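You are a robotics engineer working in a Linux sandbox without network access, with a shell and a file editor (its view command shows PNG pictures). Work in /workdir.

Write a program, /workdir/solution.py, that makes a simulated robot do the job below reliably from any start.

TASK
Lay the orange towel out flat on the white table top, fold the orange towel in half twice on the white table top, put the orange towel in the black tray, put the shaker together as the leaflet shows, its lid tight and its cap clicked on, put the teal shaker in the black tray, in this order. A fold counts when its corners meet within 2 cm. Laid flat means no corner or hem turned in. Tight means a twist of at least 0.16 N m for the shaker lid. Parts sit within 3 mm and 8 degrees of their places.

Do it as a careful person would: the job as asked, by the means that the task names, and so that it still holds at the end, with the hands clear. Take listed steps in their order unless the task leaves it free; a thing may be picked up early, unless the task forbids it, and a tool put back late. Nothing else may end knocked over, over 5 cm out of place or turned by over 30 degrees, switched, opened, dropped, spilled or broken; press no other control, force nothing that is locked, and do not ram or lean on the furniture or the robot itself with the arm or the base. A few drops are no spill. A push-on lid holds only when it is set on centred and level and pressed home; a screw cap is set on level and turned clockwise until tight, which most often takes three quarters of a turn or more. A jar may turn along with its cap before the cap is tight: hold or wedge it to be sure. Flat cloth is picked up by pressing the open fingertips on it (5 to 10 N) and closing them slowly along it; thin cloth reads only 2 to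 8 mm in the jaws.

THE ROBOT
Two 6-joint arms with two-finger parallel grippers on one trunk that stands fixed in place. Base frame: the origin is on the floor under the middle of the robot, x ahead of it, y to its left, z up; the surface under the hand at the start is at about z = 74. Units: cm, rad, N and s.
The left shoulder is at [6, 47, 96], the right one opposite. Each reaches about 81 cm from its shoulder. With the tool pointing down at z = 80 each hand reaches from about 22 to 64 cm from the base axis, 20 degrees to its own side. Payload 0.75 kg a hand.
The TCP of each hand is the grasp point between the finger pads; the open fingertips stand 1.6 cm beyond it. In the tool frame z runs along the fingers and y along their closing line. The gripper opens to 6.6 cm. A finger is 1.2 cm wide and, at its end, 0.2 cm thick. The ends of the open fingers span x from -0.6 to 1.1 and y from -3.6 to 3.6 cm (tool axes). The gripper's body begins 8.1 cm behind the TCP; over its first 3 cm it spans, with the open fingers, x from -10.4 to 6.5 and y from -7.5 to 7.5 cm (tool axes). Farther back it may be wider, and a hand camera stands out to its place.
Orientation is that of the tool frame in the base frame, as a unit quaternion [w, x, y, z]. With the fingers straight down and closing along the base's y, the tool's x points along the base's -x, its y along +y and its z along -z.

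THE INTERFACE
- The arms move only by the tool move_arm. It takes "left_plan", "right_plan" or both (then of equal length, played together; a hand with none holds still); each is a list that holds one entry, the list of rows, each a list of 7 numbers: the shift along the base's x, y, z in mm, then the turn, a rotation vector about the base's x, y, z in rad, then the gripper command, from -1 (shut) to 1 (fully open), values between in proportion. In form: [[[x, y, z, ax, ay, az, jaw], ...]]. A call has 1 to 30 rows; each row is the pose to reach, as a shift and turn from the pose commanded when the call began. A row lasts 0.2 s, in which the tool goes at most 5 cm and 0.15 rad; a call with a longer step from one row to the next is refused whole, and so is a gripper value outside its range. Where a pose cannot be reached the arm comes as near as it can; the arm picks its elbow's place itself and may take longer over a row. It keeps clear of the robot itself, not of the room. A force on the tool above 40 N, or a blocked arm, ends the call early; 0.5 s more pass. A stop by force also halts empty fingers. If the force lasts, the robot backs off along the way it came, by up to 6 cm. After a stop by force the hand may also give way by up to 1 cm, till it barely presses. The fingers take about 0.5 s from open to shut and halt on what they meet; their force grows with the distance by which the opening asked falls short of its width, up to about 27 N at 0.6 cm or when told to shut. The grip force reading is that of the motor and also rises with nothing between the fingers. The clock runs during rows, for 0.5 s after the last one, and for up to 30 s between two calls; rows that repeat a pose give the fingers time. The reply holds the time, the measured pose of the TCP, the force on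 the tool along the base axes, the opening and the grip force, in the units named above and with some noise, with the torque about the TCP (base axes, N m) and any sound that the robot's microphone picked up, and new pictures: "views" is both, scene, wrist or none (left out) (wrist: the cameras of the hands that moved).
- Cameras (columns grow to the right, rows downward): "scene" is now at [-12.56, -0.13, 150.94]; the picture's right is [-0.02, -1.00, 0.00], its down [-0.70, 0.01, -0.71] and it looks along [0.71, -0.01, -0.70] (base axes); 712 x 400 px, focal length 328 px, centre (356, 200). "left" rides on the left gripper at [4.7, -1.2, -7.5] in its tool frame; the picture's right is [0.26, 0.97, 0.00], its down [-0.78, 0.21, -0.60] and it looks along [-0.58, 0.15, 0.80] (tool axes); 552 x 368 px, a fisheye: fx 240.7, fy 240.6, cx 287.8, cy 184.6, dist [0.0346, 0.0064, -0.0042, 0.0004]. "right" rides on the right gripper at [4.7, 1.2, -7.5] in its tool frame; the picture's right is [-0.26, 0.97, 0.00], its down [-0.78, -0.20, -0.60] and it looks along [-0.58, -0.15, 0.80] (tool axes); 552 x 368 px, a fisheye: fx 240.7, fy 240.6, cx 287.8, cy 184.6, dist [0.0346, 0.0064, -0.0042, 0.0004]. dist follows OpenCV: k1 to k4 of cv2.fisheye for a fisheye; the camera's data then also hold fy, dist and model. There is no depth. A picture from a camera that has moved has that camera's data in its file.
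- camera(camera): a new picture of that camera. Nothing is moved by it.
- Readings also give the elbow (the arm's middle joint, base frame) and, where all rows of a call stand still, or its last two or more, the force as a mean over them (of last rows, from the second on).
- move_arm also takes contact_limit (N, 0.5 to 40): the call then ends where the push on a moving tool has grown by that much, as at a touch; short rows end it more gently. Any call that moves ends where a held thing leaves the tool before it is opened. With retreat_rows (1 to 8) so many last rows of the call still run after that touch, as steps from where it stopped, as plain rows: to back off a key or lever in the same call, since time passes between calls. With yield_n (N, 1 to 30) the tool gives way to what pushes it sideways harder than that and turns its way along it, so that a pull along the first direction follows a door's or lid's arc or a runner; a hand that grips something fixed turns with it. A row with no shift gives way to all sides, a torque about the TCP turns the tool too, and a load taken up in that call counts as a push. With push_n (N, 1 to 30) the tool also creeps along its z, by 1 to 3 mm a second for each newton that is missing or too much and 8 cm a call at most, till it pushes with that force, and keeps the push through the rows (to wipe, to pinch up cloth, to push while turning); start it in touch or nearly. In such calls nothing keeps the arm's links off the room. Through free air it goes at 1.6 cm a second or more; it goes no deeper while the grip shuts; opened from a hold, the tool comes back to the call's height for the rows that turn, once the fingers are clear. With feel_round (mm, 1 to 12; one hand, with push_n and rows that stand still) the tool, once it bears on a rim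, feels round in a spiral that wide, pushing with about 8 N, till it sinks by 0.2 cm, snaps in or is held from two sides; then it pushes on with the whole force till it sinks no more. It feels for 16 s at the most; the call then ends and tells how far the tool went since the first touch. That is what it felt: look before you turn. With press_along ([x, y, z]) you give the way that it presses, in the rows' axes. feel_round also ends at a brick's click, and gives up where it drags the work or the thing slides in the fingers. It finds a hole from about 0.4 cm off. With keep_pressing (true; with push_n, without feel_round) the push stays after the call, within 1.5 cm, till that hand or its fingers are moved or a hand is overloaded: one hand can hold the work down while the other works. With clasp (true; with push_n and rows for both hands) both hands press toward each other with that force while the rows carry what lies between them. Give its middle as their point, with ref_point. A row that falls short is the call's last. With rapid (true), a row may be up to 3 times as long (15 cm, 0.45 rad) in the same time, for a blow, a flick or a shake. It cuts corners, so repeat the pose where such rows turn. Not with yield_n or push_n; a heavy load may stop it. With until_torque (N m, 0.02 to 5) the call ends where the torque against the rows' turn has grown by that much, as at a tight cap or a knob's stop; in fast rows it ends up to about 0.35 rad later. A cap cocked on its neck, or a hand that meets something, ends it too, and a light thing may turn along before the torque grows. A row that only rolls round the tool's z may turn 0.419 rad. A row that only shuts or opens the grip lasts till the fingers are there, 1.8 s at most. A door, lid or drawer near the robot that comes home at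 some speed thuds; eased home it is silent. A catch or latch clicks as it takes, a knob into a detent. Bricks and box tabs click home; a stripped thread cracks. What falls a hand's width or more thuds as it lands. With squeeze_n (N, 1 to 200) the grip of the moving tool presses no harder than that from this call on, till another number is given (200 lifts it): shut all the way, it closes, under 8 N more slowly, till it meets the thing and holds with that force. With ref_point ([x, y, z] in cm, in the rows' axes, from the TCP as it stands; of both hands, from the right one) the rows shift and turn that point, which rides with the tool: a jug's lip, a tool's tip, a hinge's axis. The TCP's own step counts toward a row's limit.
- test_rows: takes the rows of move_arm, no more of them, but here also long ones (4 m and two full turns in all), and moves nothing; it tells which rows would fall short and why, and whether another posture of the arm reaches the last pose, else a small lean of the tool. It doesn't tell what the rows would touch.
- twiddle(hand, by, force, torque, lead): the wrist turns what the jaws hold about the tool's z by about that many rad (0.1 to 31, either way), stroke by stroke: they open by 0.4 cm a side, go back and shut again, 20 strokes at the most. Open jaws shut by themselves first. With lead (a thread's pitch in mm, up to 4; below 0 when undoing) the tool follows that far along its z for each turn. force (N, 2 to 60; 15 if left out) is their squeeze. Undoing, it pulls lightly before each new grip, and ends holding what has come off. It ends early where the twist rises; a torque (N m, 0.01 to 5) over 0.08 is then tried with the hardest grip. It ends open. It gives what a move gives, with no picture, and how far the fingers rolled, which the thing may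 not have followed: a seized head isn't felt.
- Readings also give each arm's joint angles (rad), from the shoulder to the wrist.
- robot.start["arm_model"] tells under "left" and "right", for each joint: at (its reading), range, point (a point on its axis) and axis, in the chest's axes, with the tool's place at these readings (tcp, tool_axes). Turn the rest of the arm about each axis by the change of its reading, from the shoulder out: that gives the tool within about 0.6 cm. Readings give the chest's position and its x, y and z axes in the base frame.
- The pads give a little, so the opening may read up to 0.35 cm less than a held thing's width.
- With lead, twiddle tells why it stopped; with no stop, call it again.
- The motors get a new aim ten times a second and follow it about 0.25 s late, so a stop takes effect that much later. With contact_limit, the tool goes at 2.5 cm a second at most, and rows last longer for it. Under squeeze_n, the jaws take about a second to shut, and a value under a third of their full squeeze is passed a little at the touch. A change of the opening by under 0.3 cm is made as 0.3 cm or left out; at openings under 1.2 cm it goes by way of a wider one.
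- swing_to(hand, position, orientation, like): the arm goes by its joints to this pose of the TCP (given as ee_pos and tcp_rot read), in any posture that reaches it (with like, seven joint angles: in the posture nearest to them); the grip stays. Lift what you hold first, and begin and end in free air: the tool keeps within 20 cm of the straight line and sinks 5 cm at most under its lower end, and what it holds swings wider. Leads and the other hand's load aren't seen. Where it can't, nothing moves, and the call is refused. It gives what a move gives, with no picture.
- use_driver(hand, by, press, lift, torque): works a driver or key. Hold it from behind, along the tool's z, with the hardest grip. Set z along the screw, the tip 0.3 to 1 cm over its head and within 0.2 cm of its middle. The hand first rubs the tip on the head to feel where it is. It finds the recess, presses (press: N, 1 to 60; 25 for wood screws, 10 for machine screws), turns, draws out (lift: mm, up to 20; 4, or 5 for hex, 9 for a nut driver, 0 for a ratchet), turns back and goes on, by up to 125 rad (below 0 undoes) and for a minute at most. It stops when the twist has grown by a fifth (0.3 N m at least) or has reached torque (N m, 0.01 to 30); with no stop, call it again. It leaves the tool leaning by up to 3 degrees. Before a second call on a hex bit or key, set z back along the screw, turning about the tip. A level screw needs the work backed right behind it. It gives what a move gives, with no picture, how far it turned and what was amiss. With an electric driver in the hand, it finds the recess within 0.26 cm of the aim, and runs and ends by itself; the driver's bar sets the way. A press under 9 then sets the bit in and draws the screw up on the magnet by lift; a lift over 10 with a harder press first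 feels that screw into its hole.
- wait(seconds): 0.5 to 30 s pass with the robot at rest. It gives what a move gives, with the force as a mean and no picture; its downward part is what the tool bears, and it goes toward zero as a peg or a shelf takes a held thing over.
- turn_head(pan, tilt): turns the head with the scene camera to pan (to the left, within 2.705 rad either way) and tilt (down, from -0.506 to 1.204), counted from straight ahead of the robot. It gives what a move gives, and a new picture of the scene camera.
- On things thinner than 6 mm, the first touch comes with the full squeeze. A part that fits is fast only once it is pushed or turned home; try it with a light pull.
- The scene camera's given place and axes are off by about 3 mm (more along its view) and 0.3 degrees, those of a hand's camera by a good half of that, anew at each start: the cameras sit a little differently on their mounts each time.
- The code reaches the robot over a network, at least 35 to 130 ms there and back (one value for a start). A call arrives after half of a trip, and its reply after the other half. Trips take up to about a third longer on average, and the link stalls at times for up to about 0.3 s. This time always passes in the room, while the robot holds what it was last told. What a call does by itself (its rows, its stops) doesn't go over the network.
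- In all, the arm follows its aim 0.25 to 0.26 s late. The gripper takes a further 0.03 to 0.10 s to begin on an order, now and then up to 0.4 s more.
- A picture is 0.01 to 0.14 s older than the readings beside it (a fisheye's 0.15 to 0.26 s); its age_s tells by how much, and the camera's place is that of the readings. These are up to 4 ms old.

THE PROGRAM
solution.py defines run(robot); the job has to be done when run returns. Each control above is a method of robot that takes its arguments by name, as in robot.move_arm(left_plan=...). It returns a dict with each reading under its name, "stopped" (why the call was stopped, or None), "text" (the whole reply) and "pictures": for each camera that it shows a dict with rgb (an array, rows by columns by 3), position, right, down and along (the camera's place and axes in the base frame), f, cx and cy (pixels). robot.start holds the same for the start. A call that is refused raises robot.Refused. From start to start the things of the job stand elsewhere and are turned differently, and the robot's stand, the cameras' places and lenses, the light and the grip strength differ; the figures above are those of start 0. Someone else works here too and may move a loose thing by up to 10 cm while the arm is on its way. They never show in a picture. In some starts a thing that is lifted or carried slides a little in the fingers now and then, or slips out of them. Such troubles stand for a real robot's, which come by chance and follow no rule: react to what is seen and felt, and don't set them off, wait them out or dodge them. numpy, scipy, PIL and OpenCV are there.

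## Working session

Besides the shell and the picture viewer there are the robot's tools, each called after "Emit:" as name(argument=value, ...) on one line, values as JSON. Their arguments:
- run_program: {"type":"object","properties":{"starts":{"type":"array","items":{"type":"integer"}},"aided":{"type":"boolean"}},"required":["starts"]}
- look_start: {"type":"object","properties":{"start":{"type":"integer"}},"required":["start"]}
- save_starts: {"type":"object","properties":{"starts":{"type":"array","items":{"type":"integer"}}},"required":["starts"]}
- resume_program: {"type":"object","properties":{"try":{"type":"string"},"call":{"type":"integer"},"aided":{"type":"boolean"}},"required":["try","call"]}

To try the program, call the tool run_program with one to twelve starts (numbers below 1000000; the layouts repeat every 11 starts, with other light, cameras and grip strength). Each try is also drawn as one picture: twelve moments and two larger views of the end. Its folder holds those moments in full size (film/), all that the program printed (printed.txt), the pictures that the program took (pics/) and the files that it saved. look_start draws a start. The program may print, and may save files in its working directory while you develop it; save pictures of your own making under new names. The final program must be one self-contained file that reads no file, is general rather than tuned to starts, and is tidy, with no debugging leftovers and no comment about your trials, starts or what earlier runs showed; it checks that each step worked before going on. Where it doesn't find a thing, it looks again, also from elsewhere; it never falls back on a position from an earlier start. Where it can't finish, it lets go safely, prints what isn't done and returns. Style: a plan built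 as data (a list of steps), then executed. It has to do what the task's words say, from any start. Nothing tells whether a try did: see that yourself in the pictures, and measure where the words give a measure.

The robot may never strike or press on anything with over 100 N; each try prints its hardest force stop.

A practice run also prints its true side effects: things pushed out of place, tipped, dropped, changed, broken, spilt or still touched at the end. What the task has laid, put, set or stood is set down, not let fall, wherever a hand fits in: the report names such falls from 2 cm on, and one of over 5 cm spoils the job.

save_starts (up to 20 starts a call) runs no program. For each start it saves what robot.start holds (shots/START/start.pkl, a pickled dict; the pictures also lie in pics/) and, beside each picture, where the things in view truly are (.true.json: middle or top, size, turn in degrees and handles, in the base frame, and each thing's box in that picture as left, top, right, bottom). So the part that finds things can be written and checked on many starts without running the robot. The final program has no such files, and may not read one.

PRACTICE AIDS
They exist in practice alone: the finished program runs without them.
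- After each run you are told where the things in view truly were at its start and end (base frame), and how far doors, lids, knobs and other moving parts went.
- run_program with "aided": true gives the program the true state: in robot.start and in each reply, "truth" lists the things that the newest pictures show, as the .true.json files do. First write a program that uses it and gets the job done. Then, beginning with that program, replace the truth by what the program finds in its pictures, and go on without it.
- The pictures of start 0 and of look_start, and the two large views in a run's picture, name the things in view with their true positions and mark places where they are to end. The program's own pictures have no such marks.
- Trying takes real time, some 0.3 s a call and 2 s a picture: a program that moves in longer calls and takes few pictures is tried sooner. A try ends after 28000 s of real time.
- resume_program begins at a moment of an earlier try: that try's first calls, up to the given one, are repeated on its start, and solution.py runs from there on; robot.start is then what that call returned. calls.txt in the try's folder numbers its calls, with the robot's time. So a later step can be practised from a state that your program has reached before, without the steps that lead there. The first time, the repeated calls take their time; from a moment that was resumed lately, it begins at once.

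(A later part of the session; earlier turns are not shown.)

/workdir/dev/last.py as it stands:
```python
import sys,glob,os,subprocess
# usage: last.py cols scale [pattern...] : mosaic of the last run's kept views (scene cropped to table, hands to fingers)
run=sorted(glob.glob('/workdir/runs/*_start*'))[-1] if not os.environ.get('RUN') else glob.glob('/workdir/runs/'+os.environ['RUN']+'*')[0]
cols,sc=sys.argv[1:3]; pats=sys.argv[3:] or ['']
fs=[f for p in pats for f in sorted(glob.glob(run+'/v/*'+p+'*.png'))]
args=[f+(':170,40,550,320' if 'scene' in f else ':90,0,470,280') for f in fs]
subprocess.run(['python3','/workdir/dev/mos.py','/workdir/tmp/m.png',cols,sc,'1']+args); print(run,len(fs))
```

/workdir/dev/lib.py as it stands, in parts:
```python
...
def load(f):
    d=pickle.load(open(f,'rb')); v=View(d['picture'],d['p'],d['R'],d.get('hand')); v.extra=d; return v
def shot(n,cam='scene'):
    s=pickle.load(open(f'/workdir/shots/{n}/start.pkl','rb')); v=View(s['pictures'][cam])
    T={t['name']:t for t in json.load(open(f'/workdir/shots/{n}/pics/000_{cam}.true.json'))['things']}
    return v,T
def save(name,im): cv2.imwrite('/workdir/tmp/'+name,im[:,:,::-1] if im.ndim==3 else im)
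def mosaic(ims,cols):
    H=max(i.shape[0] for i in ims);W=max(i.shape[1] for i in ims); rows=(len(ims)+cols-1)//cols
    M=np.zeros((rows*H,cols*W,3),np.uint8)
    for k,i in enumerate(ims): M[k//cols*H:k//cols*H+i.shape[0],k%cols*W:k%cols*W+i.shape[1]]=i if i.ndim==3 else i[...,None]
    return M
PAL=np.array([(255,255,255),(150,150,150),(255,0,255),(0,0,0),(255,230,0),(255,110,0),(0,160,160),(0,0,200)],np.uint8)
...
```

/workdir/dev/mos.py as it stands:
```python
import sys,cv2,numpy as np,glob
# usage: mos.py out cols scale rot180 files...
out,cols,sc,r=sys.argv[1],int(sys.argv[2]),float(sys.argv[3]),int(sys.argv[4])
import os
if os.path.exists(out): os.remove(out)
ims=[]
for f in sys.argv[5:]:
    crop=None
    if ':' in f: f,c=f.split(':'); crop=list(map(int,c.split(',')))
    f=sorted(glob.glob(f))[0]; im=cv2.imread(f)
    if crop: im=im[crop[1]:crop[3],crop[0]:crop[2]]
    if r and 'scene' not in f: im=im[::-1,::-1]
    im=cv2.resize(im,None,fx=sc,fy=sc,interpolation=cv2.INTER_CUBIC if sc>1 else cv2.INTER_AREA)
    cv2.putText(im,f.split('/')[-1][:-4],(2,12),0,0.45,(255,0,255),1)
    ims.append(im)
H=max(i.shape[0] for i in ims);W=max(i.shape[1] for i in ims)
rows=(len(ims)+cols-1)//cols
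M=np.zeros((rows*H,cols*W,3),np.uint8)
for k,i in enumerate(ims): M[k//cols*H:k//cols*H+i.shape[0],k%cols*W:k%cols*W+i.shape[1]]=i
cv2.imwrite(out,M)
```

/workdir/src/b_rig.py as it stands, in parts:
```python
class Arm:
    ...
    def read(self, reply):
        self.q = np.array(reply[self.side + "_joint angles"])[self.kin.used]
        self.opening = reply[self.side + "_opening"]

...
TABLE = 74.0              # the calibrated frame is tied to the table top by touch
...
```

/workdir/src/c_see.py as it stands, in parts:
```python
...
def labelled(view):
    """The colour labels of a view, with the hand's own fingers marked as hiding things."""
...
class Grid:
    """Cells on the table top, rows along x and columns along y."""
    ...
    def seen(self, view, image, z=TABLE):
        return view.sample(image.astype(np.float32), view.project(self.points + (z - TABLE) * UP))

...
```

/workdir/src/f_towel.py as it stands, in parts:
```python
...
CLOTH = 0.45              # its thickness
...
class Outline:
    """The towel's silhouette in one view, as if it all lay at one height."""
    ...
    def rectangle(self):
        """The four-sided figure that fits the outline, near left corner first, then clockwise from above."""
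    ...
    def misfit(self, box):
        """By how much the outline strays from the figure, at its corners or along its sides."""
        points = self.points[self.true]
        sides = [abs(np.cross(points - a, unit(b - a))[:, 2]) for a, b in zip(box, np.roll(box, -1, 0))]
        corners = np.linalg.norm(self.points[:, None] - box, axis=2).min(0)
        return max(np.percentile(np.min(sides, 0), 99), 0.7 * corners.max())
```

Emit:
resume_program(try="runs/020_start4", call=234, aided=true)

```text
start 4: the program crashed; ended at 527 s after 21 calls; force stops 0; side effects: guest towel is still touched; picture: runs/021_start4/film.png
truly, at the start (base frame, cm): orange towel middle [62.3, 12.7, 76.5], its own corners [[65.9, 21.6, 74.3], [59.9, 7.1, 74.3], [56.4, -2.1, 74.3], [67.5, 23.1, 74.3]], 23% lying open; white table top top [59.5, -9.0, 74.0], turned -90.0 degrees; black tray top [50.0, -40.0, 74.4], turned -104.0 degrees; teal shaker middle [51.1, 17.7, 81.5], turned -92.0 degrees; whisk ball middle [33.6, 19.8, 75.8], turned -63.0 degrees; yellow strainer middle [31.3, 27.2, 75.1], turned -84.0 degrees; carry ring middle [44.0, 32.9, 74.4], turned 14.0 degrees; shaker lid middle [56.1, 28.0, 76.3], turned 105.0 degrees; spout cap middle [41.4, 14.7, 74.8], turned 89.0 degrees; orange seal cup middle [41.5, 57.3, 74.6], turned -90.0 degrees; coil spring middle [46.5, 57.2, 74.7], turned -90.0 degrees; orange seal cup middle [41.5, 51.8, 74.6], turned -90.0 degrees; screw bonnet middle [52.5, 57.8, 74.8], turned 90.0 degrees; tap body middle [51.8, 90.8, 77.2], turned -90.0 degrees; valve stem middle [43.0, 96.7, 78.1], turned -90.0 degrees; screw bonnet middle [52.5, 50.8, 74.8], turned 90.0 degrees
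truly, at the end (base frame, cm): orange towel middle [55.7, -11.1, 75.7], its own corners [[62.6, -1.0, 74.7], [62.9, -0.8, 75.1], [63.1, -2.8, 76.3], [62.0, -0.6, 74.3]], 23% lying open; white table top top [59.5, -9.0, 74.0], turned -90.0 degrees; black tray top [49.9, -41.9, 74.4], turned -105.0 degrees; teal shaker middle [28.1, -2.5, 81.5], turned -95.0 degrees; whisk ball middle [30.6, 19.3, 75.8], turned -65.0 degrees; yellow strainer middle [31.3, 27.2, 75.1], turned -84.0 degrees; carry ring middle [44.0, 32.9, 74.4], turned 14.0 degrees; shaker lid middle [56.2, 30.2, 76.3], turned 106.0 degrees; spout cap middle [31.3, 12.4, 74.8], turned 32.0 degrees; black tray middle [49.9, -41.9, 75.4], turned -105.0 degrees; shaker leaflet middle [76.8, 7.2, 87.3], turned -100.0 degrees; orange seal cup middle [41.5, 57.3, 74.6], turned -90.0 degrees; orange seal cup middle [41.5, 51.8, 74.6], turned -90.0 degrees; blue tap lever middle [42.7, 44.7, 74.8], turned -90.0 degrees; coil spring middle [46.5, 57.2, 74.7], turned -90.0 degrees; coil spring middle [46.5, 51.7, 74.7], turned -90.0 degrees
start c235 [[62.6, 0.1, 74.9], [61.4, -39.6, 85.2], [60.7, -41.2, 83.9], [62.1, 0.5, 74.3]] 0.47 87.8 open 4.48 0.42 sides [41.03  2.18 42.81  0.88]
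lean 18 [54.85 -3.7  74.6 ]
end c238 [[62.6, 0.1, 74.9], [62.2, -0.4, 78.0], [61.7, -3.9, 79.4], [62.1, 0.5, 74.3]] 0.27 79.4 open 4.48 0.42 sides [3.17 3.8  6.75 0.88]
free c245 [[62.5, -0.1, 74.7], [62.9, 0.2, 75.1], [63.1, -1.8, 76.3], [62.0, 0.3, 74.3]] 0.27 77.5 open 4.48 4.54 sides [0.64 2.34 3.1  0.75]
[-0.4 -0.3 -0.4] [-1.1  2.1 -2. ]
== checkpoint fold2 call 245 t 512.4 real 117
[[ 48.26   0.47  74.  ]
 [ 64.24   0.54  74.  ]
 [ 63.44 -22.33  74.  ]
 [ 46.6  -20.63  74.  ]]
pinch [(array([0.77, 1.67, 0.36]), 1.61)]
   lifted [1.5]
pinched c255 [[62.6, -1.0, 74.7], [62.9, -0.8, 75.1], [63.1, -2.8, 76.3], [62.0, -0.6, 74.3]] 0.23 80.1 open 4.48 1.5 sides [0.54 2.34 3.17 0.82]
Traceback (most recent call last):
  File "solution.py", line 1320, in run
    rig.follow({R: [(tipat(g + y*Y, h, O), O) for y, h in ((2, 8), (6, 17), (8, 28))]}, speed=6); c = tw(rig, 'hung')
    ~~~~~~~~~~^^^^^^^^^^^^^^^^^^^^^^^^^^^^^^^^^^^^^^^^^^^^^^^^^^^^^^^^^^^^^^^^^^^^^^^^^^^^^^^^^^
  File "solution.py", line 339, in follow
    commands[arm] = (arm.aims(path), [jaw] * len(path))
                     ~~~~~~~~^^^^^^
  File "solution.py", line 242, in aims
    raise Trouble(f"the {self.side} hand cannot reach {np.round(p)}")
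<run_path>.Trouble: the right hand cannot reach [ 55. -15.  90.]
```

```bash
cd /workdir && python3 dev/last.py 4 1.2
```

```text
/workdir/runs/021_start4 8
```

View /workdir/tmp/m.png

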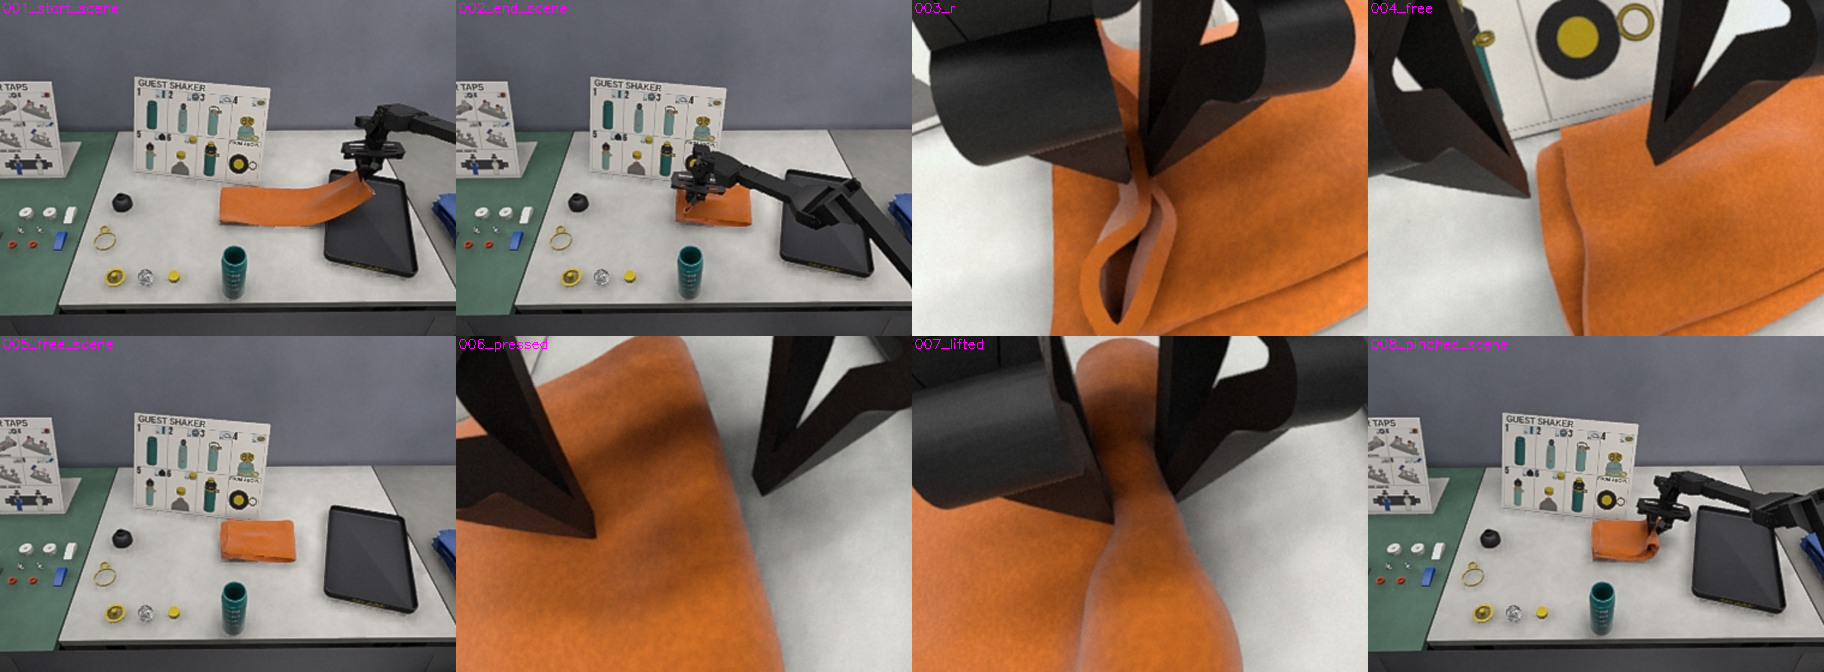

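```bash
cd /workdir && ls runs/019_start4/v runs/015_start4/v runs/016_start4/v; cat > tmp/o.py <<'E'
exec(open('/workdir/dev/lib.py').read())
s=pickle.load(open('/workdir/shots/0/start.pkl','rb')); print(np.array(s['arm_model']['left']['range']), np.array(s['arm_model']['right']['range']))
f=sorted(glob.glob('/workdir/runs/019_start4/v/*free_scene.pkl'))[0]
v=load(f); g=Grid((25,78),(-40,40),.2); o=Outline(v,g); box=o.rectangle(); print(box,o.area,o.misfit(box))
im=np.clip(g.seen(v,v.rgb,TABLE+CLOTH),0,255).astype(np.uint8); 
lab=PAL[labelled(v)]; im2=np.clip(g.seen(v,lab,TABLE+CLOTH),0,255).astype(np.uint8)
for p,t in zip(o.points,o.true):
    i,j=np.round((p-g.points[0,0])[:2]/.2).astype(int); im[i,j]=(0,255,0) if t else (0,0,255)
save('m.png',cv2.resize(np.hstack([im[::-1,::-1],im2[::-1,::-1]]),None,fx=2,fy=2,interpolation=cv2.INTER_NEAREST))
E
python3 tmp/o.py
```

```text
runs/015_start4/v:
001_start_scene.pkl
001_start_scene.png
002_pressed.pkl
002_pressed.png
003_lifted.pkl
003_lifted.png
004_hang_scene.pkl
004_hang_scene.png
005_kite_scene.pkl
005_kite_scene.png
006_pressed.pkl
006_pressed.png
007_lifted.pkl
007_lifted.png
008_diag_scene.pkl
008_diag_scene.png
009_diaglaid_scene.pkl
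009_diaglaid_scene.png

runs/016_start4/v:
001_kite_scene.pkl
001_kite_scene.png
002_pressed.pkl
002_pressed.png
003_lifted.pkl
003_lifted.png
004_pressed.pkl
004_pressed.png
005_lifted.pkl
005_lifted.png
006_up_scene.pkl
006_up_scene.png
007_up_scene.pkl
007_up_scene.png
008_laid_scene.pkl
008_laid_scene.png
009_free_scene.pkl
009_free_scene.png

runs/019_start4/v:
001_laid_scene.pkl
001_laid_scene.png
002_free_scene.pkl
002_free_scene.png
003_pressed.pkl
003_pressed.png
004_pressed.pkl
004_pressed.png
005_lifted.pkl
005_lifted.png
006_lifted.pkl
006_lifted.png
007_pinched_scene.pkl
007_pinched_scene.png
008_mid_scene.pkl
008_mid_scene.png
009_end_scene.pkl
009_end_scene.png
010_l.pkl
010_l.png
011_r.pkl
011_r.png
012_free.pkl
012_free.png
013_free.pkl
013_free.png
014_free_scene.pkl
014_free_scene.png
[[-3.05  3.05]
 [-1.82  1.22]
 [ 0.    0.  ]
 [ 0.03  3.11]
 [-3.05  3.05]
 [-1.83  2.2 ]
 [-3.05  3.05]] [[-3.05  3.05]
 [-1.82  1.22]
 [ 0.    0.  ]
 [ 0.03  3.11]
 [-3.05  3.05]
 [-1.83  2.2 ]
 [-3.05  3.05]]
[[ 36.4   23.85  74.  ]
 [ 65.46  22.09  74.  ]
 [ 63.58 -22.31  74.  ]
 [ 33.78 -20.74  74.  ]] 1287.2000000000003 2.3881711081163606
```

View /workdir/tmp/m.png

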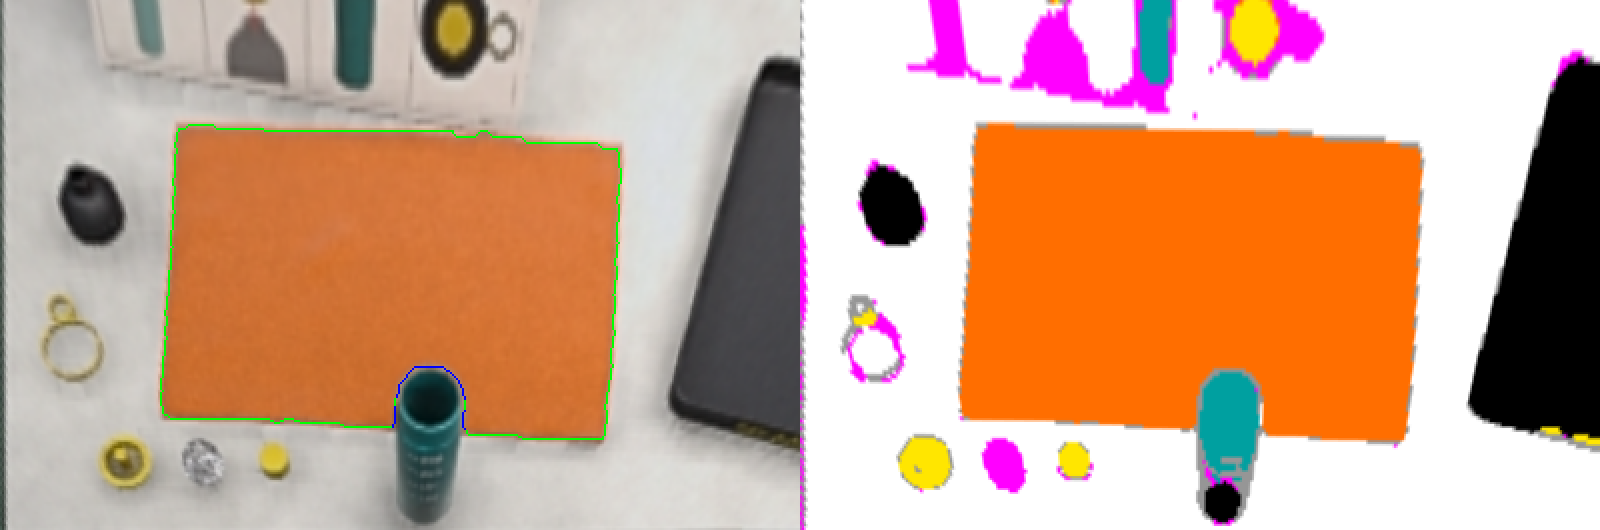

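```bash
cd /workdir && cat > tmp/o.py <<'E'
exec(open('/workdir/dev/lib.py').read())
ims=[]
g=Grid((24,84),(-60,42),.2)
for n in range(11):
    v,T=shot(n); print(n,[ (k,t.get('centre') or t.get('top'),t.get('yaw')) for k,t in T.items() if 'leaflet' in k or 'tray' in k])
    im=np.clip(g.seen(v,v.rgb),0,255).astype(np.uint8)
    for x in (35,66,70): im[int((x-24)/.2),::3]=(255,0,0)
    for y in (-22.5,22.5): im[::3,int((y+60)/.2)]=(255,0,0)
    ims.append(im[::-1,::-1])
save('m.png',mosaic(ims,4))
E
python3 tmp/o.py
```

```text
0 [('black tray', [52.1, -42.5, 74.4], -99.0)]
1 [('black tray', [50.9, -41.2, 75.4], -83.0)]
2 [('black tray', [56.2, -45.7, 74.4], -88.0)]
3 [('black tray', [50.7, -39.1, 74.4], -77.0)]
4 [('black tray', [50.0, -40.0, 74.4], -104.0)]
5 [('black tray', [53.4, -43.9, 75.4], -83.0)]
6 [('black tray', [59.6, -39.9, 74.4], -86.0)]
7 [('black tray', [46.1, -43.7, 74.4], -97.0)]
8 [('black tray', [46.0, -38.6, 74.4], -83.0)]
9 [('black tray', [47.0, -41.1, 75.4], -92.0)]
10 [('black tray', [49.9, -41.2, 75.4], -97.0)]
```

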